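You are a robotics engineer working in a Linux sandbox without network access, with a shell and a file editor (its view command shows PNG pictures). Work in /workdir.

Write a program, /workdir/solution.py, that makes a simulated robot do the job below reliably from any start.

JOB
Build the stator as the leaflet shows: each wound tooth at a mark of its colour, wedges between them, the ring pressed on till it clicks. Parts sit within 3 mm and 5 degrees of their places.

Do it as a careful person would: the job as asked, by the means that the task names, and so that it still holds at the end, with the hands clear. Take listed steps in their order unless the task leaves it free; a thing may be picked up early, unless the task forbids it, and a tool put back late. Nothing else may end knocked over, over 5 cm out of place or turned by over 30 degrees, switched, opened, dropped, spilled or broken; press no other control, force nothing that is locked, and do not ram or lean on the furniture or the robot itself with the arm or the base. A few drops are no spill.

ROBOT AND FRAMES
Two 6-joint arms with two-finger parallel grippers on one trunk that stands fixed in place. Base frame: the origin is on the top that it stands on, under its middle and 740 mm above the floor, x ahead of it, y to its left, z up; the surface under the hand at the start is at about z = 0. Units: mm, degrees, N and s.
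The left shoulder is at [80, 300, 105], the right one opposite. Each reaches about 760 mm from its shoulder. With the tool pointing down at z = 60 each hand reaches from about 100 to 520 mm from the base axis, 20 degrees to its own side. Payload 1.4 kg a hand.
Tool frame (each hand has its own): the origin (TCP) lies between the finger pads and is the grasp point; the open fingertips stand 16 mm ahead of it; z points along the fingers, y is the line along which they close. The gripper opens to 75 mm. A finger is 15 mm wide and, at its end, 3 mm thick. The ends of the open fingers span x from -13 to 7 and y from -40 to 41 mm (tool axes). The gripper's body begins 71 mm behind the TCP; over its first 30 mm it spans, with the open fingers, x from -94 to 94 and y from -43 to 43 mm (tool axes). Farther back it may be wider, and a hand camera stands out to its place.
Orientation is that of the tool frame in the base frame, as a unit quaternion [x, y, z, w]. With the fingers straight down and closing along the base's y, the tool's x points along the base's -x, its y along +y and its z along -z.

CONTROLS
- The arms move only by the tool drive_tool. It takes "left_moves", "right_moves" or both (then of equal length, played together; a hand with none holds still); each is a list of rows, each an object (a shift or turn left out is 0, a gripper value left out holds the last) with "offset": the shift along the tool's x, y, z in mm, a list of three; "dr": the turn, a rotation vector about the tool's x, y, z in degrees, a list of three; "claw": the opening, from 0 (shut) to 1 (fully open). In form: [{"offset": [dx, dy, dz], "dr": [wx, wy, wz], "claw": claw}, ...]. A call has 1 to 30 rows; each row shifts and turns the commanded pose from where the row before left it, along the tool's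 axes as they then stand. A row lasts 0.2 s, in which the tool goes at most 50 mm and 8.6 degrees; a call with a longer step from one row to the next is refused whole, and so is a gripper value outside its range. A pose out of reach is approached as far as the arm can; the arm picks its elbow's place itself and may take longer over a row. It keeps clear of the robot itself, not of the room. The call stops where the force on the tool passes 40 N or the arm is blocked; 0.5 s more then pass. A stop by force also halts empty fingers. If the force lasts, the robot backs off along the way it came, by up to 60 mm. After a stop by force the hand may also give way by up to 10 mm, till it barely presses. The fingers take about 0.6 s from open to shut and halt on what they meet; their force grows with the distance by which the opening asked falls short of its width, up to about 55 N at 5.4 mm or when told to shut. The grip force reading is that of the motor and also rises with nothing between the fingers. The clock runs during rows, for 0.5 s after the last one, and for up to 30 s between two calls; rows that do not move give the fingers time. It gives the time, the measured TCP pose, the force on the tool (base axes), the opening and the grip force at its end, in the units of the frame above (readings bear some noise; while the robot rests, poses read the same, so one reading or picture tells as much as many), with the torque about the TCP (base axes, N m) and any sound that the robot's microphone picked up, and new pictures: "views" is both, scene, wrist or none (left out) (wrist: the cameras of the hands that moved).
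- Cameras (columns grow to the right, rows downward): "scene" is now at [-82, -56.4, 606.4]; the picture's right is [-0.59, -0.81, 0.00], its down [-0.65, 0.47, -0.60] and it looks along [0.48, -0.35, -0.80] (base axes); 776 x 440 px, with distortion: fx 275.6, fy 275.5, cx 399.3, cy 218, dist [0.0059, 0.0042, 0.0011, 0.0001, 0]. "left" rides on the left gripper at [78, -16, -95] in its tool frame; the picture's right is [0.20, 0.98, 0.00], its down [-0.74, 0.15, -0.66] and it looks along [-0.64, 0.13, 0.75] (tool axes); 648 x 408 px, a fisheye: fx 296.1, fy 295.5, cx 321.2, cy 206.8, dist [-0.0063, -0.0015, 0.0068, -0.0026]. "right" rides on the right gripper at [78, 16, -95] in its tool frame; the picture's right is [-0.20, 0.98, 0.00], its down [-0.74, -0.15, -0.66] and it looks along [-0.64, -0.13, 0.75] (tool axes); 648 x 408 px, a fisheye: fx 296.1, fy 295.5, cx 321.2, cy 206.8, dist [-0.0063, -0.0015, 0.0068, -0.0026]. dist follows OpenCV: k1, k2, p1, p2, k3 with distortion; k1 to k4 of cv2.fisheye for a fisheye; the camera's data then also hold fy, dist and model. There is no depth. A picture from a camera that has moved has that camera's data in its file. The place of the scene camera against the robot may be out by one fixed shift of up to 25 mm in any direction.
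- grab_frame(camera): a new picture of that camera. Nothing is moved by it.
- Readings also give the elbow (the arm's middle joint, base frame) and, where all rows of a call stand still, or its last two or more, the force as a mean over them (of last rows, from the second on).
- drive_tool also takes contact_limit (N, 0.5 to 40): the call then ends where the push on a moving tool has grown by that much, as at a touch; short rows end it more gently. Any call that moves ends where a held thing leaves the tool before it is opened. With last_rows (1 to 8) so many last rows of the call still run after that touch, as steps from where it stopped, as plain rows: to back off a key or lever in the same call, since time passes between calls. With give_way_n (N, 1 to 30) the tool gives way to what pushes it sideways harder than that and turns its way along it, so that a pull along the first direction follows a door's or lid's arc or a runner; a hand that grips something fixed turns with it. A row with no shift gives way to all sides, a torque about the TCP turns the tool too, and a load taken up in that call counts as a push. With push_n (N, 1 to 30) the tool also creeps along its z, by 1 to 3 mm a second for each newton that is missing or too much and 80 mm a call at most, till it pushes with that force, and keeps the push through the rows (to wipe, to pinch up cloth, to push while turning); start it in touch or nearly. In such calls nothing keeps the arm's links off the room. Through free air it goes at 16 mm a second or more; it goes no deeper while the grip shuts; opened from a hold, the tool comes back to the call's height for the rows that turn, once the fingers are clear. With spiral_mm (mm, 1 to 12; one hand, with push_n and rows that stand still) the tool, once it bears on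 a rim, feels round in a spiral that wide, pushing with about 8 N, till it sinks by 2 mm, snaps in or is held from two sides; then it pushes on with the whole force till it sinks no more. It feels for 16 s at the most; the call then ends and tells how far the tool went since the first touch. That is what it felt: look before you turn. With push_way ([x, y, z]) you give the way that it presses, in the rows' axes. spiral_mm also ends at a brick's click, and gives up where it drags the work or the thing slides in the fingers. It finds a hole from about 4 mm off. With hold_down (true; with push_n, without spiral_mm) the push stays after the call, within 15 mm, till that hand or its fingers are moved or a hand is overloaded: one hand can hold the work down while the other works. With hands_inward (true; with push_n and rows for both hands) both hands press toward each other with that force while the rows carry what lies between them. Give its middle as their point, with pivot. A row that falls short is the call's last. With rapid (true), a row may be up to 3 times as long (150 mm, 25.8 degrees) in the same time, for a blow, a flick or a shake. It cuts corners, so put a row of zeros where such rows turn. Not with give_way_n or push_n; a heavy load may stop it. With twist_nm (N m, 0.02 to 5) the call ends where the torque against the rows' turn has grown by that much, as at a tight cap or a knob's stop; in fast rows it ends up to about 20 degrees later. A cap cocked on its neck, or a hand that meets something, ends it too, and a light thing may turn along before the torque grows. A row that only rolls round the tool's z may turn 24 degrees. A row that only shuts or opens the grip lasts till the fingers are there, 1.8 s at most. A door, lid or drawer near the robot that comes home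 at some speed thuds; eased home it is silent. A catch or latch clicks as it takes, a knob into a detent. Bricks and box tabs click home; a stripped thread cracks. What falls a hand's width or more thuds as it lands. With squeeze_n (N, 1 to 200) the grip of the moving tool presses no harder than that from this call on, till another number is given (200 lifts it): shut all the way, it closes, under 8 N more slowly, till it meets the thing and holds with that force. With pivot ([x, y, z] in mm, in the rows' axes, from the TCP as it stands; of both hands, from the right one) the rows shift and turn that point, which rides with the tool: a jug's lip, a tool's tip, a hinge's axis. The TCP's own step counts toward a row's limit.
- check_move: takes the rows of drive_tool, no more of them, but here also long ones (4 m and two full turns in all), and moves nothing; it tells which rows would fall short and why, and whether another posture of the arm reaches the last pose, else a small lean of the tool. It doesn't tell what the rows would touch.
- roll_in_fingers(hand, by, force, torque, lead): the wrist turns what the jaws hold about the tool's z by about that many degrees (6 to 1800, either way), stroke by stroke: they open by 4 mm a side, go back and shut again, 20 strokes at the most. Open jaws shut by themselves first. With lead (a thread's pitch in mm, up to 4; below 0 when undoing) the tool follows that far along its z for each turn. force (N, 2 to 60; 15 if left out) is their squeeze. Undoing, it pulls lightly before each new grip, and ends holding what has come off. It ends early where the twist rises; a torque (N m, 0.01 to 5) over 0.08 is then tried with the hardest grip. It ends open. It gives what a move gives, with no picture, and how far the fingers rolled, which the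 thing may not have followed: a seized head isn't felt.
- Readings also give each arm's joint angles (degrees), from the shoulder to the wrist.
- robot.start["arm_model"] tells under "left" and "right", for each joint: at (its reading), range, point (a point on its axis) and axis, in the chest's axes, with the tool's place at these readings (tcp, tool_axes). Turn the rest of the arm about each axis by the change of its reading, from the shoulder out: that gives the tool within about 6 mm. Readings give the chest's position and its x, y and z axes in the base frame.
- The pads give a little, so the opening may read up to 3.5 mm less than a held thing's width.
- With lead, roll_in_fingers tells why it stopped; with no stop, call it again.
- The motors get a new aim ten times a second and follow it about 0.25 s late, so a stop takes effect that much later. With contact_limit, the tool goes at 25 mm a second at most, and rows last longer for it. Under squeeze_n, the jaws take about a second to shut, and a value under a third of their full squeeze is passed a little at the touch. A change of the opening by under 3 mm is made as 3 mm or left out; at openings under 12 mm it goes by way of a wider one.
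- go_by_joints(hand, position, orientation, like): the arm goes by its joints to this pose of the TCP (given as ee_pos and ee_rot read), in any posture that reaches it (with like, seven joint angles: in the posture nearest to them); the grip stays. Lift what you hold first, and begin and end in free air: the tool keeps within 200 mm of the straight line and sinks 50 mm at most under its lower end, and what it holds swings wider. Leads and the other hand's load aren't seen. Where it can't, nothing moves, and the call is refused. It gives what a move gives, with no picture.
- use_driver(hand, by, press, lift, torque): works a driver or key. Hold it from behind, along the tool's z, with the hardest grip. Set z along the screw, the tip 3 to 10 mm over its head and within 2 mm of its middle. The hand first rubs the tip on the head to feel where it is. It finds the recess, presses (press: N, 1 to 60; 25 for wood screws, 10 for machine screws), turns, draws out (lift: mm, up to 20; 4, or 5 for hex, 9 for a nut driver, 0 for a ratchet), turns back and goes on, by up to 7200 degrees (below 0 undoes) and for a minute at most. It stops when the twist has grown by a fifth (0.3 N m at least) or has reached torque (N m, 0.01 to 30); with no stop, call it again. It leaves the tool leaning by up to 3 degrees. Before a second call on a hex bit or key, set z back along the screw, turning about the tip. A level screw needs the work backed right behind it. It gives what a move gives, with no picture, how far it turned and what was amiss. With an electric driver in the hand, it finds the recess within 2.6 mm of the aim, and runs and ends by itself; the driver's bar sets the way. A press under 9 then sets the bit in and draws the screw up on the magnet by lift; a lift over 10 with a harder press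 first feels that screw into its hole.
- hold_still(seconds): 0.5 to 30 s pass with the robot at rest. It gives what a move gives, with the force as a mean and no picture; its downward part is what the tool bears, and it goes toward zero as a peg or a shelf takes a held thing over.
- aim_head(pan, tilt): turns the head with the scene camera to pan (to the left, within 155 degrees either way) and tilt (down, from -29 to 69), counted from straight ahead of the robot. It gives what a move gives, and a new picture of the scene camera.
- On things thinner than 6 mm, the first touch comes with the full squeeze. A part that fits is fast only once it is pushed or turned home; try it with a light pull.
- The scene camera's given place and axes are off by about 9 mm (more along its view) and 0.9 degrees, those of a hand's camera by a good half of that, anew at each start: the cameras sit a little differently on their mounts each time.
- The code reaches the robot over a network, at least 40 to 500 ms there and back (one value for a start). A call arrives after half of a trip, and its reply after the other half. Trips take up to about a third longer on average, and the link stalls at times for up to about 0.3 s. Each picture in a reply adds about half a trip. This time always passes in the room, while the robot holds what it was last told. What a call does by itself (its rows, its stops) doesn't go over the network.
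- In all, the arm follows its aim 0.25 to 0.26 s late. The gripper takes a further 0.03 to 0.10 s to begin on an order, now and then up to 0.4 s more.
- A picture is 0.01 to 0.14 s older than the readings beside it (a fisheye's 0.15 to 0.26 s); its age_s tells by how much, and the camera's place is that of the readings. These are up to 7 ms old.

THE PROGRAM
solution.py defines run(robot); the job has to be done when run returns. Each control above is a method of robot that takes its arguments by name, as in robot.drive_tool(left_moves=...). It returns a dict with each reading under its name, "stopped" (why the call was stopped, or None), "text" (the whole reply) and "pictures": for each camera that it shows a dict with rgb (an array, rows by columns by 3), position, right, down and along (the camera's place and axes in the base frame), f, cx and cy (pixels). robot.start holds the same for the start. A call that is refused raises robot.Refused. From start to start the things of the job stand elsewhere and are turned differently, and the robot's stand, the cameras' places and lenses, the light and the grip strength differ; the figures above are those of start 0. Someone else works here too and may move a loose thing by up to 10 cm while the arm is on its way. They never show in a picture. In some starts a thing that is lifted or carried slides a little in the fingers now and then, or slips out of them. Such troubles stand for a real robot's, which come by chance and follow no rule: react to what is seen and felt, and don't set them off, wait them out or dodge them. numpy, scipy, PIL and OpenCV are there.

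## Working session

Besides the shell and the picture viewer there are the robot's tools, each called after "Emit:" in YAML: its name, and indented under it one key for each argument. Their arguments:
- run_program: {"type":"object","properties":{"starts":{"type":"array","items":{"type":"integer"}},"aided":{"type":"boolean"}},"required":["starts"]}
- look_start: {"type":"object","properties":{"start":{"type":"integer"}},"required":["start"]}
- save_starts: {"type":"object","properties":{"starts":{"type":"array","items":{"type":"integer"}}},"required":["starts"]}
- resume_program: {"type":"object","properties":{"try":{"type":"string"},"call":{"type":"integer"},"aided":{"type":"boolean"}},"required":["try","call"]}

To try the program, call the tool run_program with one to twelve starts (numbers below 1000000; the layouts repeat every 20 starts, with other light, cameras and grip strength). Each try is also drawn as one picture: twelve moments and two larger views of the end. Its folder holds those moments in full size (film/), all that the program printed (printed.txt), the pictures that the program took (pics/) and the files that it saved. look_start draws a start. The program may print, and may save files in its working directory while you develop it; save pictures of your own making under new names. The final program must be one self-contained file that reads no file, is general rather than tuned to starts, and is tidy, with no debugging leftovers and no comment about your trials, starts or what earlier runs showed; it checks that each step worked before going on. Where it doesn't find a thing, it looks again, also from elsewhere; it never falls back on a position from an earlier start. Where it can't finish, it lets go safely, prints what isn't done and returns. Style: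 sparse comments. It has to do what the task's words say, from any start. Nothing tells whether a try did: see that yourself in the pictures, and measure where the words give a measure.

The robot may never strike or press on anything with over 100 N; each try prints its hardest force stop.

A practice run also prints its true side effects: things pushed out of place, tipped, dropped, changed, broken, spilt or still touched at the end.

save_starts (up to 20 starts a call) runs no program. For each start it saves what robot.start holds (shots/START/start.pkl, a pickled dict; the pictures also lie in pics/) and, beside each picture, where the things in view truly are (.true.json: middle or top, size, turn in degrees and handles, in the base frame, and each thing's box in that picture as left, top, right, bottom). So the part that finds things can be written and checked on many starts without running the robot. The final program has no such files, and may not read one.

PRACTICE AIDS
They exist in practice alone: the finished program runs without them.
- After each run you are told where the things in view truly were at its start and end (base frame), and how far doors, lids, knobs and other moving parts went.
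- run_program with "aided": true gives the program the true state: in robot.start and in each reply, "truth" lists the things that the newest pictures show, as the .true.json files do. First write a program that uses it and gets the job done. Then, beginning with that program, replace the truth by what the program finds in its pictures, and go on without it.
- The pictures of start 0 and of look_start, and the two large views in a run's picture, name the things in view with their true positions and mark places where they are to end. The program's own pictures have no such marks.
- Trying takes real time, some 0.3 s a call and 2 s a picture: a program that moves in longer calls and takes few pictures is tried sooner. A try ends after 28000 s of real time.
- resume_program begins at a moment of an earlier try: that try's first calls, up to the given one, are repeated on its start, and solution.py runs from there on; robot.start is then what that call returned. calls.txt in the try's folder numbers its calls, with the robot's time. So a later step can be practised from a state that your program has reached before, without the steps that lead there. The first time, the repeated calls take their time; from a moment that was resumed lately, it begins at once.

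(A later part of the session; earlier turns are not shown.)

```bash
cd /workdir; cat dev/dbg.py dev/x_wdrop.py dev/lg.sh dev/lv.sh dev/t_w2.py; ls runs | tail -15
```

```text
import pickle as _pk, time as _tm, traceback as _tb
np.set_printoptions(precision=1,suppress=True,linewidth=200)
_LOG=[None]
def log(o):
    if _LOG[0] is None: _LOG[0]=open('log.txt','w')
    _LOG[0].write(o+'\n');_LOG[0].flush()
class Tap:
    def __init__(s,robot):
        s._r=robot;s.start=robot.start;s.n=0;s.truth=robot.start.get('truth');s.Refused=robot.Refused;s.t=0
    def __getattr__(s,name):
        f=getattr(s._r,name)
        def g(**k):
            s.n+=1;r=f(**k);s.t=r.get('time_s',s.t)
            if r.get('pictures') and 'truth' in r: s.truth=r['truth']
            extra=[l for l in r['text'].split('\n') if not l.startswith(('left_','right_','time_s','chest','head pan','left joints','right joints','truth','stops so far')) and l.strip()]
            if extra and name in('drive_tool','hold_still'): log('   #%d %s'%(s.n,' | '.join(extra)[:300]))
            return r
        return g
_K=[0]
def keep(name,view,**data):
    lens={k:v for k,v in view.lens.items()};lens['rgb']=cv2.imencode('.png',lens['rgb'])[1]
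    _pk.dump(dict(lens=lens,camera=view.camera,truth=ROB[0].truth,**data),open('v%03d_%s.pkl'%(_K[0],name),'wb'))
def paint(view,bodies,others=(),sc=2):
    im=cv2.resize((255*(view.rgb/255.)**.75).astype(np.uint8),None,fx=sc,fy=sc,interpolation=cv2.INTER_CUBIC)
    for k,(sh,M) in enumerate(bodies):
        P,uv,n,w=view.edges(sh,M,list(others)+[b for j,b in enumerate(bodies) if j!=k],2)
        if not len(P): continue
        u=view.pixels(apply(M,P));e=((u-uv)*n).sum(1)
        for a,ww,ee in zip(u,w,e): cv2.circle(im,tuple(np.round((a+.5)*sc-.5).astype(int)),1,(0,255,255) if ww>.3 and abs(ee)<1 else (255,0,255),-1)
    return im
def snap(name,view,bodies,others=()):
    _K[0]+=1;cv2.imwrite('s%03d_%s.jpg'%(_K[0],name),paint(view,bodies,others)[:,:,::-1],[1,85])
def near(robot,M,word=''):
    L=[t for t in robot.truth or [] if word in t['name']]
    if not L: return None
    t=min(L,key=lambda t:np.linalg.norm(np.array(t['centre'][:2])-M[:2,3]));return t
def truer(rb,t):
    te=np.array([x['centre'][:2] for x in rb.truth if 'tooth' in x['name'] and abs(x['centre'][2]-42)<2])
    return np.linalg.norm(te.mean(0)-t['centre'][:2])-57.4 if len(te)==9 and 'wedge' in t['name'] else np.nan
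ROB=[None];T0=_tm.time()
def f1(v): return '['+' '.join('%.1f'%x for x in np.ravel(v))+']'
def judge(job):
    T=ROB[0].truth or []
    te=[t for t in T if 'tooth' in t['name'] and np.linalg.norm(np.array(t['centre'][:2])-job.housing[:2,3])<80]
    if len(te)<9: return 'teeth in %d'%len(te)
    P=np.array([t['centre'] for t in te]);c=P[:,:2].mean(0);an=np.arctan2(*(P[:,:2]-c).T[::-1]);y0=np.degrees(np.angle(np.exp(9j*an).mean()))/9
    o=''
    for word,off,r0,z0 in(('tooth',0,58.8,42),('wedge',20,57.4,47)):
        E=[]
        for t in T:
            if word not in t['name']: continue
            d=np.array(t['centre'][:2])-c;a=bearing(d);n=round((a-y0-off)/40)*40+y0+off
            e=apply(turn('z',-n),[*d,t['centre'][2]])-[r0,0,z0];E.append([*e,(t['yaw']-n+180)%360-180,t['tilt'] if np.isscalar(t['tilt']) else 0])
        E=np.array(E);o+=' %s min %s max %s'%(word,f1(E.min(0)),f1(E.max(0)))
    return o
def note(tag,*a):
    rb=ROB[0];o=''
    if rb is None: return
    if tag=='inspect':
        view,part,worth,M=a;o='%.2f'%worth
        if M is not None:
            o+=' %s yaw %.0f tilt %.0f up %s moved %.0f'%(f1(Part(part.kind,M).middle),bearing(M[:,0]),tilt(M),f1(M[2,:2]),np.linalg.norm(Part(part.kind,M).middle-part.middle));t=near(rb,M,part.kind.name.split()[0])
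            if t and 30<tilt(M)<150: o+=' TRUE %s %s'%(f1(t['centre']),t['tilt'])
            snap(tag,view,[(part.kind.shape,M)])
        else: snap(tag,view,[])
        if worth<.3 or 30<tilt(part.pose)<150: keep(tag,view,pose=part.pose,kind=part.kind.name,tool=view.camera)
    elif tag=='cap':
        view,part,M,ev,job=a;t=near(rb,M,part.kind.name.split()[0]);face=M[:3,2]@unit(view.camera[:3,3]-apply(M,(0,0,34)))
        o='%.0f trust %.0f facing %.2f tilt %.0f -> %.0f TRUE %s'%(ev,part.trust,face,tilt(M),tilt(M) if ev>=0 else 180-tilt(M),t and t['tilt'])
        if tilt(M)>30 or ev<80: snap(tag,view,[(part.kind.shape,M@part.kind.twins[int(ev<0)])]);keep(tag,view,pose=M,kind=part.kind.name)
    elif tag=='closer':
        view,part,fit,share=a;o='%.2f %.2f %s'%(share,fit.score,f1(np.r_[fit.pose[:3,3]-part.pose[:3,3],twist(fit.pose,part.pose)]));snap(tag,view,[(part.kind.shape,fit.pose)]);keep(tag,view,pose=part.pose,kind=part.kind.name,housing=part.pose)
    elif tag=='rack':
        view,part,fit,fits,shape,job=a;o='%.2f %s both %s votes %.2f'%(fit.score,f1(to_vector(job.rack)[[0,1,5]]),' '.join('%.2f/%d'%(f.score,f.count) for f in fits),job.votes);snap(tag,view,[(shape,job.rack)])
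    elif tag=='plan':
        part,pick,goal,job=a;o='%s %s %s w%.0f cost %.1f roll %.0f tilt %.0f -> %s'%(part.kind.name,f1(part.middle[:2]),pick.arm.hand,pick.width,pick.cost,pick.arm.solve(pick.tool)[5],tilt(pick.tool@DOWN),'seat %.0f'%bearing(goal.pose[:,0]) if isinstance(goal,Seat) else 'table')
    elif tag=='grip':
        arm,pick=a;o='w %.1f off %s'%(arm.width,f1(to_vector(inv(pick.tool)@arm.pose)[:3]))
    elif tag=='held':
        view,arm,held,job=a;d=to_vector(inv(arm.pose@arm.hold)@held.pose);job._h='%.2f dhold %s'%(held.score,f1(d))
        if held.score<.5 or np.abs(d).max()>6:
            snap(tag,view,[(arm.held.kind.shape,held.pose)]);keep(tag,view,held=held.pose,housing=job.housing,tool=arm.pose,hold=arm.hold,width=arm.width,kind=arm.held.kind.name,filled=[[s.filled for s in st] for st in job.steps]);o=job._h
        else: return
    elif tag=='sight':
        view,arm,housing,job=a;o='%s H %.2f dH %s'%(job._h,housing.score,f1(to_vector(inv(job.housing)@housing.pose)[:3]));snap(tag,view,[(arm.held.kind.shape,arm.pose@arm.hold),(HOUSING,housing.pose)],job.stator(housing.pose))
    elif tag=='down':
        E,=a;arm,seat=E.arm,E.seat;e=inv(E.housing@seat.pose)@arm.pose@arm.hold;d=seat.kind.mouth-apply(seat.pose@e,seat.kind.nose)[2]
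        o='depth %.1f of %.1f nose %s rot %s F %s'%(d,seat.kind.mouth-E.deepest(),f1((apply(e,seat.kind.nose)-seat.kind.nose)[:2]),f1(to_vector(e)[3:]),f1(arm.reply[arm.hand+'_ft_force']))
        if getattr(E,'_o',0)==o: return
        E._o=o
    elif tag=='confirm':
        view,H,fits,b,seat,job=a;o='%.2f %s at %s'%(H.score,' '.join('%.0f'%(100*f.score) for f in fits),f1(to_vector(inv(H.pose@seat.pose)@b.pose)));snap(tag,view,[(seat.kind.shape,b.pose),(HOUSING,H.pose)],job.stator(H.pose,seat));keep(tag,view,housing=H.pose,seat=seat.pose,filled=[[s.filled for s in st] for st in job.steps])
        save(job)
        t=near(rb,job.housing@seat.pose,seat.kind.name.split()[0])
        if t and np.linalg.norm(np.array(t['centre'][:2])-(job.housing@seat.pose)[:2,3])<22: o+=' TRUE r %.1f'%truer(rb,t)+' z %s dyaw %.0f tilt %s'%(t['centre'][2],(t['yaw']-bearing((job.housing@seat.pose)[:,0])+180)%360-180,t['tilt'])
    elif tag=='ring':
        view,H,ring,seat,job=a;o='%.2f %.2f at %s dH %s'%(H.score,ring.score,f1(to_vector(inv(H.pose@seat.pose)@ring.pose)),f1(to_vector(inv(job.housing)@H.pose)[:3]));snap(tag,view,[(RING,ring.pose),(HOUSING,H.pose)],job.stator(H.pose,seat));keep(tag,view,housing=H.pose,ring=ring.pose)
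    elif tag in('survey','search'):
        job,view=a;o=' '.join('%s%s%s'%(p.kind.name[:3],f1(p.middle[:2]),'' if tilt(p.pose)<30 else 'L') for p in job.loose if p.pocket is None)+' rack %s'%(job.rack is not None and f1(job.rack[:2,3]))+(' state '+f1(job.frame.state) if tag=='survey' else '')
        snap(tag,view,job.bodies());keep(tag,view,housing=job.housing,filled=[[s.filled for s in st] for st in job.steps],pockets=job.pockets);save(job)
    elif tag=='trouble':
        t,job=a;o=str(t)+' @'+' '.join(f1(x.pose[:3,3]) for x in job.arms if not x.parked)
        for x in job.arms:
            if not x.parked: v=x.look();snap(tag,v,[]);keep(tag,v,housing=job.housing,tool=x.pose,width=x.width,filled=[[s.filled for s in st] for st in job.steps])
    elif tag=='stiff':
        arms,r=a
        for x in arms:
            J=np.array([to_vector(shift(*-x.pose[:3,3])@x.pose_at(x.q+d/100)@inv(x.pose)@shift(*x.pose[:3,3])) for d in np.eye(6)])*100
            tau=-(np.degrees(J[:,:3])@np.array(r[x.hand+'_ft_force'])/1000+J[:,3:]@np.array(r[x.hand+'_ft_torque']))
            o+='\n      lag %s tau %s'%(f1(x.lag),np.array2string(tau,precision=2))
    elif tag=='end':
        job,=a
        if job.frame: rb.grab_frame(camera='scene');o='filled %s clicked %s t %.0f '%([sum(s.filled for s in st) for st in job.steps],job.clicked,rb.t)+judge(job)
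    else: o=' '.join(f1(x) if isinstance(x,(np.ndarray,list)) and len(x) and not isinstance(x[0],str) else '%.2f'%x if isinstance(x,float) else str(x) for x in a)
    log('#%d s%d %.0fs %s %s'%(rb.n,_K[0],_tm.time()-T0,tag,o))
def save(job):
    K=TEETH+[WEDGES,RINGS]
    _pk.dump(dict(state=job.frame.state,cov=job.frame.covariance,rack=job.rack,free=np.packbits(job.free),mat=np.packbits(job.mat),heading=job.heading,leaflet=job.leaflet,votes=job.votes,pockets=job.pockets,
      loose=[(K.index(p.kind),p.pose,p.pocket) for p in job.loose],filled=[[s.filled for s in st] for st in job.steps],fitters=[s.fitter and s.fitter.hand for s in job.steps[3]],
      arms=[(a.mount,a.aloft,a.parked,a.lag) for a in job.arms]),open('state_%d.pkl'%ROB[0].n,'wb'))
def restore(robot,path):
    K=TEETH+[WEDGES,RINGS];d=_pk.load(open(path,'rb'))
    st=dict(robot.start);pics={}
    for h in('left','right'): pics[h]=robot.grab_frame(camera=h)['pictures'][h]
    st['pictures']=pics;robot.start=st
    job=Job(robot);job.frame=Frame(job.arms,np.eye(4));job.frame.state,job.frame.covariance=d['state'],d['cov']
    for k,(a,v) in enumerate(zip(job.arms,d['arms'])): a.mount,a.aloft,a.parked,a.lag=v;a.aloft=a.aloft is True or a.parked;a.offsets=d['state'][6*k:6*k+6]
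    job.votes=d.get('votes',0);job.rack,job.pockets=d['rack'],d['pockets'];job.prepared=True;job.leaflet=job.arms[0].leaflet=job.arms[1].leaflet=d.get('leaflet')
    job.free=d['free'] if d['free'].ndim==2 else np.unpackbits(d['free'])[:GROUND[...,0].size].reshape(GROUND.shape[:2])>0
    job.mat=np.unpackbits(d['mat'])[:GROUND[...,0].size].reshape(GROUND.shape[:2])>0 if 'mat' in d else job.free;job.heading=d.get('heading',None if job.rack is None else job.rack[:3,0])
    job.loose=[Part(K[k],M,p) for k,M,p in d['loose']]
    for st,f in zip(job.steps,d['filled']):
        for s,x in zip(st,f): s.filled=x
    for s,h in zip(job.steps[3],d.get('fitters',['left']*9)): s.fitter=job.arms[h=='right']
    return job
_run=run
def run(robot):
    ROB[0]=Tap(robot)
    try: _run(ROB[0])
    except Exception: log(_tb.format_exc());print('crash')
_take=Job.take
def take(self,part,seat,seats):
    racked=part.pocket is not None
    arm,goal=_take(self,part,seat,seats)
    n=9-len(self.pockets)
    if racked and part.kind is WEDGES and n in (2,5,8):
        k=int(abs(self.housing[0,3])*10)%3
        share=[0,0.12,0.35][(n//3+k)%3]
        if share: arm.slide(shift(*(self.housing[:2,3]-arm.pose[:2,3])*share)@arm.pose)
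        arm.held=None;arm.grip(60);log('DROP %d share %.2f at %s'%(n,share,f1(arm.pose[:3,3])));raise Trouble('dropped')
    return arm,goal
Job.take=take
#!/bin/bash
# brief digest of the logs of a run number
for d in /workdir/runs/$1_start*; do echo "== $(basename $d) searches $(grep -ac 's search' $d/log.txt) regrips $(( $(grep -ac 's regrip' $d/log.txt) / 2 )) relays $(grep -aA1 -E 's (grip|plan)' $d/log.txt | grep -aE 's (grip|plan)' | grep -aB1 ' grip ' | grep -ac table) $(grep -a 'press ' $d/log.txt | tail -1 | cut -d' ' -f4,5)"; grep -aE "trouble|end filled|Error|File|pushed|   #" $d/log.txt | grep -av "heard: snap" | sed -E 's/^(#[0-9]+ s[0-9]+) [0-9]+s/\1/' | cut -c1-${2:-190} | head -${3:-12}; done
#!/bin/bash
# lv.sh DIR FROM TO : log lines by call number
awk -v a=$2 -v b=$3 '{n=$1; sub("#","",n); if (n+0>=a && n+0<=b || $1!~/^#/) print}' /workdir/runs/$1/log.txt | grep -avE "${4:-s (check|ways|settled)}" | sed -E 's/confirm .* at/confirm/; s/^(#[0-9]+ s[0-9]+) [0-9]+s/\1/; s/ state .*//' | cut -c1-${5:-150}
from t_c import *
import time
step=int(sys.argv[1])
for R in sorted(glob.glob('/workdir/runs/057_start*'))+['/workdir/runs/056_start272']:
    T0=pickle.load(open(R+'/v001_survey.pkl','rb'))['truth'];W=[t for t in T0 if 'wedge' in t['name']]
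    fs=sorted(glob.glob(R+'/v*_survey.pkl'));fs=[f for f in fs if sum(pickle.load(open(f,'rb'))['filled'][2])==3][::step][:4]
    for f in fs:
        d,v=load(f);mat=find_mat(v);reg=mat&~disc(d['housing'][:2,3],95);H=[(HOUSING,d['housing'])];t0=time.time()
        rack=find_rack(v,d['pockets'],reg,H);found=rack is not None
        true=shift(*W[4]['centre'][:2])@turn('z',W[4]['yaw'])
        if rack is None: rack=true
        if rack[:3,0]@true[:3,0]<0: rack=rack@turn('z',180)
        others=H+[(RACK,rack)]+[(WEDGE,rack@p) for p in d['pockets']]
        o=[]
        for s in list(likely_spots(v,WEDGES,reg))[:8]:
            w,M=locate(v,WEDGES,s,30,others)
            if w>.3: o.append('%.2f%s%s'%(w,apply(M,WEDGE.middle).round().astype(int),'L' if tilt(M)>30 else ''))
        print(R[-3:],f[-15:-11],len(d['pockets']),found,' '.join(o),'TRUE',[t['centre'] for t in d['truth'] if 'wedge' in t['name'] and (t['tilt']>10 or abs(t['centre'][2]-46)>2)],'%.0fs'%(time.time()-t0))
056_start262
056_start264
056_start266
056_start269
056_start270
056_start271
056_start272
056_start273
056_start276
057_start281
057_start286
057_start288
057_start292
057_start295
057_start297
```

```bash
cd /workdir; grep -anE "stop|160|regrip" runs/057_start281/log.txt | cut -c1-200 | tail -30
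```

```text
347:#549 s74 680s regrip 23.60 52.93
350:#556 s74 686s regrip 23.60 52.47
367:#576 s82 715s rack 0.07 [242.6 -173.5 -85.7] both 0.63/235 0.50/160 votes 2.17
403:   #640 stopped in row 1 (right hand): the force on the tool passed its limit at 62 N (the readings are from after the stop); the commanded pose is now the measured one
405:#640 s93 794s regrip 0.00 48.57
408:#647 s93 799s regrip 0.00 45.12
418:#671 s95 815s regrip 23.20 49.09
421:#672 s95 816s regrip 23.60 50.78
430:#692 s96 830s regrip 25.90 64.19
431:   #693 stopped in row 2 (right hand): the force on the tool passed its limit at 46 N (the readings are from after the stop); the commanded pose is now the measured one
434:#694 s96 832s regrip 25.90 64.20
441:#716 s97 846s regrip 0.00 43.28
444:#723 s97 851s regrip 0.00 37.01
451:   #745 stopped in row 1 (right hand): the force on the tool passed its limit at 160 N (the readings are from after the stop); the commanded pose is now the measured one
453:#745 s99 867s regrip 15.30 51.07
458:#754 s99 875s regrip 0.00 47.23
466:#774 s101 892s regrip 23.20 52.18
469:#775 s101 894s regrip 23.40 52.50
479:#800 s103 914s regrip 23.90 54.16
482:#801 s103 916s regrip 23.60 53.36
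536:#874 s124 1036s survey rin[577.9 -161.5] wed[284.8 -160.7]L wed[272.5 -130.3] wed[292.4 -205.7]L wed[278.2 -177.9] rack False state [-1.5 -0.4 0.6 -0.9 1.2 1.4 -1.2 2.1 -1.8 4.4 -1.5 2.2 352.6 35.
538:#875 s124 1037s plan wedge [284.8 -160.7] right w25 cost 24.0 roll -71 tilt 40 -> seat 140
575:#922 s146 1129s survey rin[578.0 -161.3] wed[285.1 -160.6]L wed[273.0 -130.4] wed[292.6 -205.4]L wed[278.4 -177.7] wed[246.2 -179.1]L rack False state [-1.5 -0.4 0.6 -0.9 1.2 1.4 -1.2 2.1 -1.8 4.4
602:#954 s160 1191s inspect 0.30 [195.0 -3.1 5.3] yaw -177 tilt 92 up [0.1 -1.0] moved 9 TRUE [197.0 -15.0 4.0] 90
603:#955 s160 1195s check every row is in reach
604:#955 s160 1195s plan wedge [195.0 -3.1] right w25 cost 24.2 roll 29 tilt 30 -> table
754:#1231 s253 1604s search rin[577.2 -161.8] wed[284.1 -140.0]L wed[288.6 -184.4]L rack False
755:#1234 s254 1608s search rin[577.2 -161.8] wed[284.1 -140.0]L wed[288.6 -184.4]L rack False
796:#1310 s287 1730s inspect 0.09 [254.0 -160.6 5.0] yaw 5 tilt 90 up [0.1 -1.0] moved 25 TRUE [213.0 -106.0 32.0] 90
811:#1332 s293 1764s inspect 0.05 [253.6 -192.2 11.5] yaw -160 tilt 91 up [-1.0 -0.0] moved 31 TRUE [207.0 -100.0 32.0] 90
```

```bash
cd /workdir; for s in 286 292 297; do echo == $s; grep -aE "s end filled" runs/057_start$s/log.txt | cut -c1-260; n=$(grep -an "ring" runs/057_start$s/log.txt | grep -a "s grip\|s plan ring" | tail -1 | cut -d: -f1); tail -n +$n runs/057_start$s/log.txt | grep -aE "confirm|regrip|press |trouble" | sed -E 's/^(#[0-9]+ s[0-9]+) [0-9]+s/\1/' | cut -c1-150 | head -34; done
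```

```text
== 286
#948 s155 1315s end filled [3, 3, 3, 9, 1] clicked True t 1426  tooth min [-0.7 -0.9 0.0 -3.5 0.0] max [0.2 0.5 0.0 1.5 0.0] wedge min [-1.4 -0.7 0.0 -2.5 0.0] max [1.5 0.8 0.0 -0.5 180.0]
#840 s132 confirm 0.72 100 100 at [0.5 -0.3 0.0 0.0 0.0 -0.1] TRUE r 1.1 z 47.0 dyaw -1 tilt 180
#842 s133 confirm 0.78 100 100 at [0.1 -0.2 0.0 0.0 -0.0 -0.6]
#844 s134 confirm 0.86 95 95 at [-1.4 -0.8 0.0 0.0 -0.0 0.4] TRUE r -1.1 z 47.0 dyaw 0 tilt 0
#846 s135 confirm 0.90 83 83 at [-1.7 -0.9 0.0 0.1 0.0 -0.2] TRUE r -0.2 z 47.0 dyaw 0 tilt 0
#847 s136 confirm 0.90 83 83 at [-1.7 -0.9 0.0 0.1 0.0 -0.1] TRUE r -0.2 z 47.0 dyaw 0 tilt 0
#851 s136 regrip 23.40 53.16
#858 s136 regrip 23.40 52.17
#861 s137 confirm 0.81 96 96 at [1.0 -0.9 0.0 0.0 -0.0 -0.1] TRUE r 0.7 z 47.0 dyaw -1 tilt 0
#863 s138 confirm 0.51 100 100 at [-0.5 -0.6 -0.0 0.0 -0.0 0.2] TRUE r 0.6 z 47.0 dyaw -1 tilt 0
#865 s139 confirm 0.58 99 99 at [0.4 -0.7 -0.0 0.0 0.0 0.5] TRUE r 0.7 z 47.0 dyaw 0 tilt 0
#867 s140 confirm 0.00 88 88 at [-1.0 3.2 0.1 -0.2 0.0 -0.7]
#868 s141 confirm 0.00 88 88 at [-1.1 3.1 0.1 -0.2 0.0 -0.7]
#870 s142 confirm 0.95 93 93 at [-1.4 -0.0 0.0 0.0 -0.0 -0.5] TRUE r -0.7 z 47.0 dyaw -1 tilt 0
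#872 s143 confirm 0.93 91 91 at [-1.3 -1.1 0.0 0.1 -0.0 0.3] TRUE r -1.1 z 47.0 dyaw 1 tilt 0
#873 s144 confirm 0.94 92 92 at [-1.5 -1.1 0.0 0.1 -0.0 0.4] TRUE r -1.1 z 47.0 dyaw 1 tilt 0
#884 s144 regrip 23.40 51.34
#891 s144 regrip 23.40 49.94
#894 s145 confirm 0.89 92 92 at [-2.1 -1.9 0.1 0.1 -0.0 0.1] TRUE r -2.0 z 47.0 dyaw -0 tilt 0
#898 s145 regrip 24.50 51.71
#903 s145 regrip 24.50 51.13
#906 s146 confirm 0.87 100 100 at [-1.7 0.5 -0.0 -0.0 -0.0 -2.0] TRUE r -1.4 z 47.0 dyaw -2 tilt 0
#908 s147 confirm 0.97 100 100 at [0.1 -0.2 0.0 0.0 0.0 -0.5]
#910 s148 confirm 0.82 87 87 at [2.3 0.4 -0.0 -0.0 0.0 -2.2] TRUE r 2.4 z 47.0 dyaw -3 tilt 0
#911 s149 confirm 0.81 98 98 at [2.2 0.5 -0.0 -0.0 0.0 -2.2] TRUE r 2.4 z 47.0 dyaw -3 tilt 0
#915 s149 regrip 23.40 53.24
#918 s149 regrip 23.40 50.14
#921 s150 confirm 0.83 95 95 at [0.6 0.6 0.0 -0.0 0.0 -1.7] TRUE r 1.5 z 47.0 dyaw -1 tilt 0
#923 s151 confirm 0.89 100 100 at [-1.7 0.0 0.0 0.0 -0.0 -1.8] TRUE r -1.4 z 47.0 dyaw -2 tilt 0
#925 s152 confirm 0.42 100 100 at [0.6 0.1 -0.0 -0.0 -0.0 0.4] TRUE r 1.3 z 47.0 dyaw -0 tilt 0
#928 s153 confirm 0.00 100 100 at [-0.5 -0.7 0.0 0.0 0.0 0.1] TRUE r 0.1 z 47.0 dyaw -0 tilt 0
#940 s155 press 1 [-0.9 -0.6 2.6 2.2 -0.3 6.8] [0.3 0.1 2.5 2.4 0.4 3.5] None
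#941 s155 press 4 [0.6 0.5 1.9 1.5 -0.1 9.0] [1.4 -1.9 1.4 1.7 0.5 7.5] None
#942 s155 press 8 [-0.5 0.5 0.0 -0.9 0.0 10.3] [0.7 -0.2 -0.1 1.1 0.3 10.2] snap
== 292
#794 s139 1073s end filled [3, 3, 3, 9, 1] clicked True t 1053  tooth min [-1.1 -0.4 0.0 -1.2 0.0] max [-0.1 0.6 0.0 0.8 0.0] wedge min [-2.1 -0.8 0.0 -1.2 0.0] max [1.7 -0.0 0.0 0.8 180.0]
#754 s129 confirm 0.93 96 96 at [-0.8 0.4 -0.0 -0.0 -0.0 -1.9] TRUE r 0.7 z 47.0 dyaw -0 tilt 1
#756 s130 confirm 1.00 98 98 at [0.5 0.0 -0.0 0.0 0.0 0.2] TRUE r 0.5 z 47.0 dyaw 1 tilt 0
#758 s131 confirm 0.43 97 97 at [-0.3 0.4 -0.0 -0.0 -0.0 0.2] TRUE r -1.1 z 47.0 dyaw 1 tilt 0
#760 s132 confirm 0.82 98 98 at [0.3 0.0 0.0 0.0 -0.0 0.5] TRUE r 0.9 z 47.0 dyaw 2 tilt 180
#762 s133 confirm 0.75 100 100 at [-1.4 -0.0 0.0 0.0 -0.0 -0.1] TRUE r -2.1 z 47.0 dyaw 1 tilt 0
#764 s134 confirm 0.77 100 100 at [0.5 0.1 0.0 -0.0 0.0 0.2]
#766 s135 confirm 0.75 73 73 at [-0.9 0.2 0.0 -0.0 -0.0 0.4] TRUE r 0.0 z 47.0 dyaw 1 tilt 0
#768 s136 confirm 1.00 99 99 at [-0.4 0.0 0.0 0.0 -0.0 -0.6]
#770 s137 confirm 1.00 99 99 at [-0.7 -1.0 0.0 0.1 0.0 -0.1] TRUE r -0.3 z 47.0 dyaw 1 tilt 0
#786 s139 press 1 [0.5 1.6 1.3 1.8 -1.3 2.6] [1.5 0.8 4.2 2.3 2.5 3.4] None
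#787 s139 press 4 [0.7 0.7 1.1 2.6 0.8 8.1] [2.3 0.0 2.4 2.0 3.2 8.3] None
#788 s139 press 8 [3.1 2.9 -5.1 0.7 -0.3 7.0] [-0.3 0.6 0.9 1.8 1.0 12.6] snap
== 297
#1135 s206 1400s end filled [3, 3, 3, 9, 1] clicked True t 1359  tooth min [-1.3 -0.8 0.0 -4.2 0.0] max [0.3 0.6 0.0 0.8 0.0] wedge min [-1.2 -1.1 0.0 -2.2 0.0] max [2.7 0.8 0.0 3.8 180.0]
#937 s166 confirm 0.65 100 100 at [1.1 0.1 -0.0 -0.0 0.0 -0.0]
#939 s167 confirm 0.93 99 99 at [-0.2 -0.7 -0.0 0.0 -0.0 1.2] TRUE r 0.3 z 47.0 dyaw 1 tilt 0
#941 s168 confirm 1.00 100 100 at [-0.7 -1.2 -0.0 0.1 -0.0 1.9]
#943 s169 confirm 0.00 88 88 at [-1.9 1.9 0.0 -0.1 -0.0 0.9] TRUE r 0.6 z 47.0 dyaw -0 tilt 180
#944 s170 confirm 0.00 85 85 at [-1.6 1.1 0.0 -0.1 -0.0 -0.1] TRUE r 0.6 z 47.0 dyaw -0 tilt 180
#954 s170 regrip 0.00 45.76
#961 s170 regrip 0.00 44.61
#964 s171 confirm 0.00 1 84 at [5.2 1.4 8.5 -0.1 -16.4 -2.5] TRUE r -5.3 z 48.0 dyaw -3 tilt 164
#974 s172 confirm 0.00 12 80 at [0.9 0.2 0.5 1.4 -11.4 -3.6] TRUE r -5.3 z 48.0 dyaw -3 tilt 164
#976 s173 confirm 0.00 0 82 at [7.4 -0.6 5.1 -0.9 -18.4 -2.5] TRUE r -5.3 z 48.0 dyaw -3 tilt 164
#983 s173 regrip 0.00 49.42
#990 s173 regrip 0.00 47.37
#993 s174 confirm 0.00 16 73 at [-2.8 -0.3 1.9 0.1 -6.6 -0.3] TRUE r -7.3 z 48.0 dyaw -1 tilt 173
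#995 s175 confirm 0.00 1 70 at [-4.6 1.2 1.5 -1.0 -7.1 -1.0] TRUE r -7.3 z 48.0 dyaw -1 tilt 173
#1009 s175 regrip 23.50 52.56
#1016 s175 regrip 23.20 50.45
#1019 s176 confirm 0.98 96 96 at [2.3 0.3 0.0 -0.0 0.0 -0.2] TRUE r 2.7 z 47.0 dyaw -0 tilt 180
#1034 s176 regrip 26.50 59.72
#1041 s176 regrip 26.20 59.05
#1044 s177 confirm 0.00 81 81 at [1.5 4.4 0.2 -0.2 0.0 1.6] TRUE r 2.7 z 47.0 dyaw 4 tilt 180
#1046 s178 confirm 1.00 85 85 at [2.9 -0.5 -0.0 0.0 0.0 0.9]
#1047 s179 confirm 0.97 61 96 at [-2.2 -0.1 -1.0 0.2 3.7 2.9]
#1049 s180 confirm 0.94 76 76 at [1.6 -1.1 -0.0 0.1 0.0 2.1]
#1052 s180 regrip 23.20 52.06
#1056 s180 regrip 23.20 49.62
#1059 s181 confirm 1.00 92 92 at [1.4 -0.5 -0.0 0.0 0.0 0.2]
#1061 s182 confirm 1.00 94 94 at [1.4 0.1 -0.0 -0.0 0.0 0.0] TRUE r 0.4 z 47.0 dyaw 1 tilt 0
#1063 s183 confirm 0.00 97 97 at [1.0 1.7 0.0 -0.1 -0.0 3.2] TRUE r 2.7 z 47.0 dyaw 4 tilt 180
#1064 s184 confirm 0.00 99 99 at [0.7 1.9 0.0 -0.1 0.0 2.7] TRUE r 2.7 z 47.0 dyaw 4 tilt 180
#1066 s185 confirm 1.00 75 75 at [2.6 1.5 0.1 -0.1 0.0 -1.2]
#1067 s186 confirm 1.00 100 100 at [1.5 -0.0 -0.0 -0.0 0.0 0.3]
#1077 s186 regrip 23.20 52.00
#1079 s186 regrip 23.20 51.15
#1082 s187 confirm 1.00 98 98 at [0.3 0.6 0.0 -0.0 -0.0 -0.0]
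```

```bash
cd /workdir; bash dev/lv.sh 057_start281 620 760 "s (check|ways)" 130 | head -90
```

```text
DROP 2 share 0.12 at [292.7 -194.2 178.1]
DROP 5 share 0.00 at [274.8 -103.2 175.4]
#620 s92 down depth 10.7 of 51.8 nose [-1.2 1.4] rot [-0.5 -2.0 -0.3] F [3.2 4.4 1.5]
#621 s92 down depth 18.0 of 51.8 nose [2.9 0.0] rot [-0.4 -1.6 0.3] F [-3.6 -4.8 -2.5]
#622 s92 down depth 46.1 of 51.8 nose [-3.5 1.9] rot [0.5 0.8 -0.1] F [-3.2 -5.0 -3.0]
#623 s92 down depth 53.3 of 51.8 nose [-0.3 1.3] rot [0.5 0.4 0.2] F [1.6 5.4 0.4]
#626 s93 confirm [-2.7 -0.5 -0.0 0.0 -0.0 -0.9]
#632 s93 settled 5 [-0.6 0.5 1.4] [-6.1 -7.0 -4.9]
#639 s93 settled 5 [-2.1 -2.4 -4.6] [3.2 3.3 3.1]
   #640 stopped in row 1 (right hand): the force on the tool passed its limit at 62 N (the readings are from after the stop); the 
#640 s93 down depth 48.6 of 52.0 nose [0.5 2.4] rot [-3.1 -6.4 0.6] F [3.2 3.8 2.9]
#640 s93 regrip 0.00 48.57
#647 s93 settled 5 [2.4 3.1 1.5] [-5.7 -6.5 -3.4]
#647 s93 down depth 45.1 of 52.0 nose [6.3 -1.7] rot [-4.2 -7.2 0.2] F [-5.7 -6.5 -3.4]
#647 s93 regrip 0.00 45.12
#650 s94 confirm [7.5 -0.0 2.0 1.0 -18.0 2.3]
   #651 right hand out of reach, approached as far as the arm can: row 1 (row 1: joint 4 at its end (1 is at the shoulder); short 
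#652 s94 jump [50.3 48.3 34.7 81.4 0.9 -62.0] [0.1 -0.2 0.5 0.7 0.0 0.1]
#654 s95 confirm [5.4 -1.1 1.5 0.0 -16.0 2.1]
#661 s95 settled 5 [-5.5 -1.6 -7.1] [3.2 5.4 1.3]
   #664 right hand out of reach, approached as far as the arm can: row 1 (row 1: joint 4 at its end (1 is at the shoulder); short 
#665 s95 jump [47.8 48.6 40.8 80.6 2.2 -61.6] [-0.1 0.0 -0.3 1.0 -0.1 0.2]
#670 s95 settled 5 [-1.7 -0.2 -2.0] [0.7 1.3 -1.1]
#671 s95 down depth 49.1 of 52.0 nose [-11.0 2.3] rot [-2.5 -5.9 0.0] F [3.3 4.9 1.5]
#671 s95 regrip 23.20 49.09
#672 s95 settled 0 [-1.3 -4.6 -3.7] [-13.9 -14.4 -4.3]
#672 s95 down depth 50.8 of 52.0 nose [-2.9 0.3] rot [-4.6 -6.0 1.7] F [-13.9 -14.4 -4.3]
#672 s95 regrip 23.60 50.78
   #675 right hand out of reach, approached as far as the arm can: row 2 (row 2: joint 4 at its end (1 is at the shoulder); short 
#676 s95 jump [49.1 50.7 34.9 81.0 0.8 -59.6] [-0.1 -0.2 0.1 0.7 -0.0 0.1]
#678 s96 confirm [2.7 -0.0 -0.0 0.0 0.0 1.6]
#682 s96 settled 3 [-0.4 -0.5 -3.0] [1.1 2.1 -0.4]
   #688 right hand out of reach, approached as far as the arm can: row 1 (row 1: joint 4 at its end (1 is at the shoulder); short 
#689 s96 jump [48.9 51.2 35.9 81.2 1.7 -61.1] [-0.1 0.1 -0.9 1.2 0.0 0.2]
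#691 s96 settled 5 [-1.6 -1.5 -12.0] [-0.8 -1.0 -0.1]
#692 s96 down depth 64.2 of 52.0 nose [4.7 0.8] rot [-3.6 -6.2 -0.0] F [-3.3 -2.7 -0.4]
#692 s96 regrip 25.90 64.19
   #693 stopped in row 2 (right hand): the force on the tool passed its limit at 46 N (the readings are from after the stop); the 
#694 s96 settled 1 [1.9 2.4 -2.0] [-8.9 -9.0 -0.3]
#694 s96 down depth 64.2 of 52.0 nose [5.2 -1.3] rot [-3.8 -6.4 0.5] F [-8.9 -9.0 -0.3]
#694 s96 regrip 25.90 64.20
#699 s97 confirm [2.8 0.1 -0.0 -0.0 0.0 0.3]
#706 s97 settled 5 [-2.6 -0.2 -2.2] [0.3 -0.9 -1.6]
   #713 right hand out of reach, approached as far as the arm can: row 1 (row 1: joint 4 at its end (1 is at the shoulder); short 
#714 s97 jump [48.7 52.6 34.8 81.1 1.3 -62.3] [0.0 0.5 -0.9 1.1 -0.0 0.2]
#715 s97 settled 5 [4.3 3.3 2.0] [-2.1 -1.1 -0.6]
#716 s97 down depth 43.3 of 52.0 nose [9.9 -4.4] rot [-5.3 -8.9 0.9] F [-0.4 -0.4 -0.4]
#716 s97 regrip 0.00 43.28
#723 s97 settled 5 [3.7 1.8 4.3] [-0.6 -2.2 -1.6]
#723 s97 down depth 37.0 of 52.0 nose [10.2 -3.3] rot [-5.4 -9.4 0.2] F [-0.6 -2.2 -1.6]
#723 s97 regrip 0.00 37.01
#726 s98 confirm [-12.6 0.2 2.9 -0.3 14.6 -2.0]
#728 s99 confirm [-12.7 0.5 2.6 -0.1 14.8 -2.3]
#735 s99 settled 5 [4.3 4.9 9.2] [-1.9 -2.1 -1.6]
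   #741 right hand out of reach, approached as far as the arm can: row 1 (row 1: joint 4 at its end (1 is at the shoulder); short 
#742 s99 jump [49.2 52.3 34.6 80.7 1.9 -61.5] [0.0 -0.3 0.7 0.5 0.1 -0.0]
#744 s99 settled 5 [8.3 5.0 0.2] [-4.8 -5.2 -3.6]
   #745 stopped in row 1 (right hand): the force on the tool passed its limit at 160 N (the readings are from after the stop); the
#745 s99 down depth 51.1 of 52.0 nose [4.5 -9.8] rot [-5.2 -9.9 16.3] F [-7.6 -8.9 2.1]
#745 s99 regrip 15.30 51.07
   #752 right hand out of reach, approached as far as the arm can: row 1 (row 1: joint 4 at its end (1 is at the shoulder); short 
#753 s99 jump [48.7 51.5 35.3 80.4 2.1 -61.8] [0.1 0.4 -0.5 0.8 -0.2 0.2]
#754 s99 settled 5 [8.8 8.9 1.7] [0.9 1.7 0.5]
#754 s99 down depth 47.2 of 52.0 nose [9.3 -6.8] rot [-5.3 -8.6 0.0] F [0.9 1.7 0.5]
#754 s99 regrip 0.00 47.23
#757 s100 confirm [-4.9 -1.1 2.4 -1.8 -10.3 -0.3]
#759 s101 confirm [-4.5 -0.8 1.7 -1.3 -10.7 -0.8]
DROP 8 share 0.00 at [234.8 -109.3 176.0]
```

```bash
cd /workdir; bash dev/lv.sh 057_start297 943 1046 "s (check|ways)" 130 | head -60
```

```text
DROP 2 share 0.00 at [109.7 -54.9 175.7]
DROP 5 share 0.12 at [203.5 -107.6 176.3]
DROP 8 share 0.35 at [237.3 -30.2 178.3]
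#943 s169 confirm [-1.9 1.9 0.0 -0.1 -0.0 0.9] TRUE r 0.6 z 47.0 dyaw -0 tilt 180
#944 s170 confirm [-1.6 1.1 0.0 -0.1 -0.0 -0.1] TRUE r 0.6 z 47.0 dyaw -0 tilt 180
#946 s170 settled 1 [1.1 -1.0 1.1] [-5.4 -4.9 -3.7]
#953 s170 settled 5 [-0.4 -0.2 5.1] [-4.4 -3.3 -1.2]
#954 s170 down depth 45.8 of 52.0 nose [2.9 -3.4] rot [5.3 -6.4 0.2] F [-2.5 -3.1 -1.1]
#954 s170 regrip 0.00 45.76
#961 s170 settled 5 [-0.7 2.1 -0.8] [5.6 3.7 2.2]
#961 s170 down depth 44.6 of 52.0 nose [3.5 2.1] rot [7.0 -6.1 0.2] F [5.6 3.7 2.2]
#961 s170 regrip 0.00 44.61
#964 s171 confirm [5.2 1.4 8.5 -0.1 -16.4 -2.5] TRUE r -5.3 z 48.0 dyaw -3 tilt 164
#969 s171 settled 1 [0.1 0.6 -1.5] [3.0 3.1 1.5]
#970 s171 pushed 6.17 [-3.7 -2.2 -0.2] [3.6 2.6 0.8]
#971 s171 pushed 6.17 [-0.2 1.3 8.0] [-0.5 -2.3 7.7]
#972 s171 pushed 6.17 [-3.4 -1.4 2.4] [3.3 2.3 1.4]
#974 s172 confirm [0.9 0.2 0.5 1.4 -11.4 -3.6] TRUE r -5.3 z 48.0 dyaw -3 tilt 164
#976 s173 confirm [7.4 -0.6 5.1 -0.9 -18.4 -2.5] TRUE r -5.3 z 48.0 dyaw -3 tilt 164
#981 s173 settled 4 [-1.1 -0.3 -1.5] [1.8 1.9 2.2]
#982 s173 settled 0 [0.6 -1.9 0.2] [-2.5 -3.0 -1.5]
#983 s173 down depth 49.4 of 52.0 nose [-8.7 -5.0] rot [4.8 -4.8 -0.1] F [-0.5 -3.2 0.4]
#983 s173 regrip 0.00 49.42
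#990 s173 settled 5 [6.5 5.1 0.0] [2.0 2.7 1.0]
#990 s173 down depth 47.4 of 52.0 nose [11.7 5.0] rot [7.9 -7.4 0.2] F [2.0 2.7 1.0]
#990 s173 regrip 0.00 47.37
#993 s174 confirm [-2.8 -0.3 1.9 0.1 -6.6 -0.3] TRUE r -7.3 z 48.0 dyaw -1 tilt 173
#995 s175 confirm [-4.6 1.2 1.5 -1.0 -7.1 -1.0] TRUE r -7.3 z 48.0 dyaw -1 tilt 173
#1002 s175 settled 5 [-0.8 -1.1 -6.4] [4.7 4.6 2.0]
#1008 s175 settled 5 [0.2 1.0 -0.5] [-1.9 -1.6 -0.9]
#1009 s175 down depth 52.6 of 52.0 nose [-8.9 2.3] rot [5.6 -4.8 0.2] F [1.9 1.5 3.6]
#1009 s175 regrip 23.50 52.56
#1016 s175 settled 5 [-2.2 0.8 0.1] [-3.6 1.4 -1.3]
#1016 s175 down depth 50.5 of 52.0 nose [0.3 0.8] rot [6.5 -5.0 -0.1] F [-3.6 1.4 -1.3]
#1016 s175 regrip 23.20 50.45
#1019 s176 confirm [2.3 0.3 0.0 -0.0 0.0 -0.2] TRUE r 2.7 z 47.0 dyaw -0 tilt 180
#1026 s176 settled 5 [-2.5 -2.8 -1.3] [-3.0 -2.5 -0.7]
#1033 s176 settled 5 [-3.7 -4.9 -6.8] [4.4 3.3 2.5]
#1034 s176 down depth 59.7 of 52.0 nose [0.9 -3.3] rot [5.5 -4.7 -1.5] F [-2.6 -2.6 -0.4]
#1034 s176 regrip 26.50 59.72
#1041 s176 settled 5 [0.6 -1.4 -1.3] [4.2 -0.1 -1.3]
#1041 s176 down depth 59.0 of 52.0 nose [-0.4 -1.4] rot [5.1 -5.2 -0.7] F [4.2 -0.1 -1.3]
#1041 s176 regrip 26.20 59.05
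#1044 s177 confirm [1.5 4.4 0.2 -0.2 0.0 1.6] TRUE r 2.7 z 47.0 dyaw 4 tilt 180
#1046 s178 confirm [2.9 -0.5 -0.0 0.0 0.0 0.9]
```

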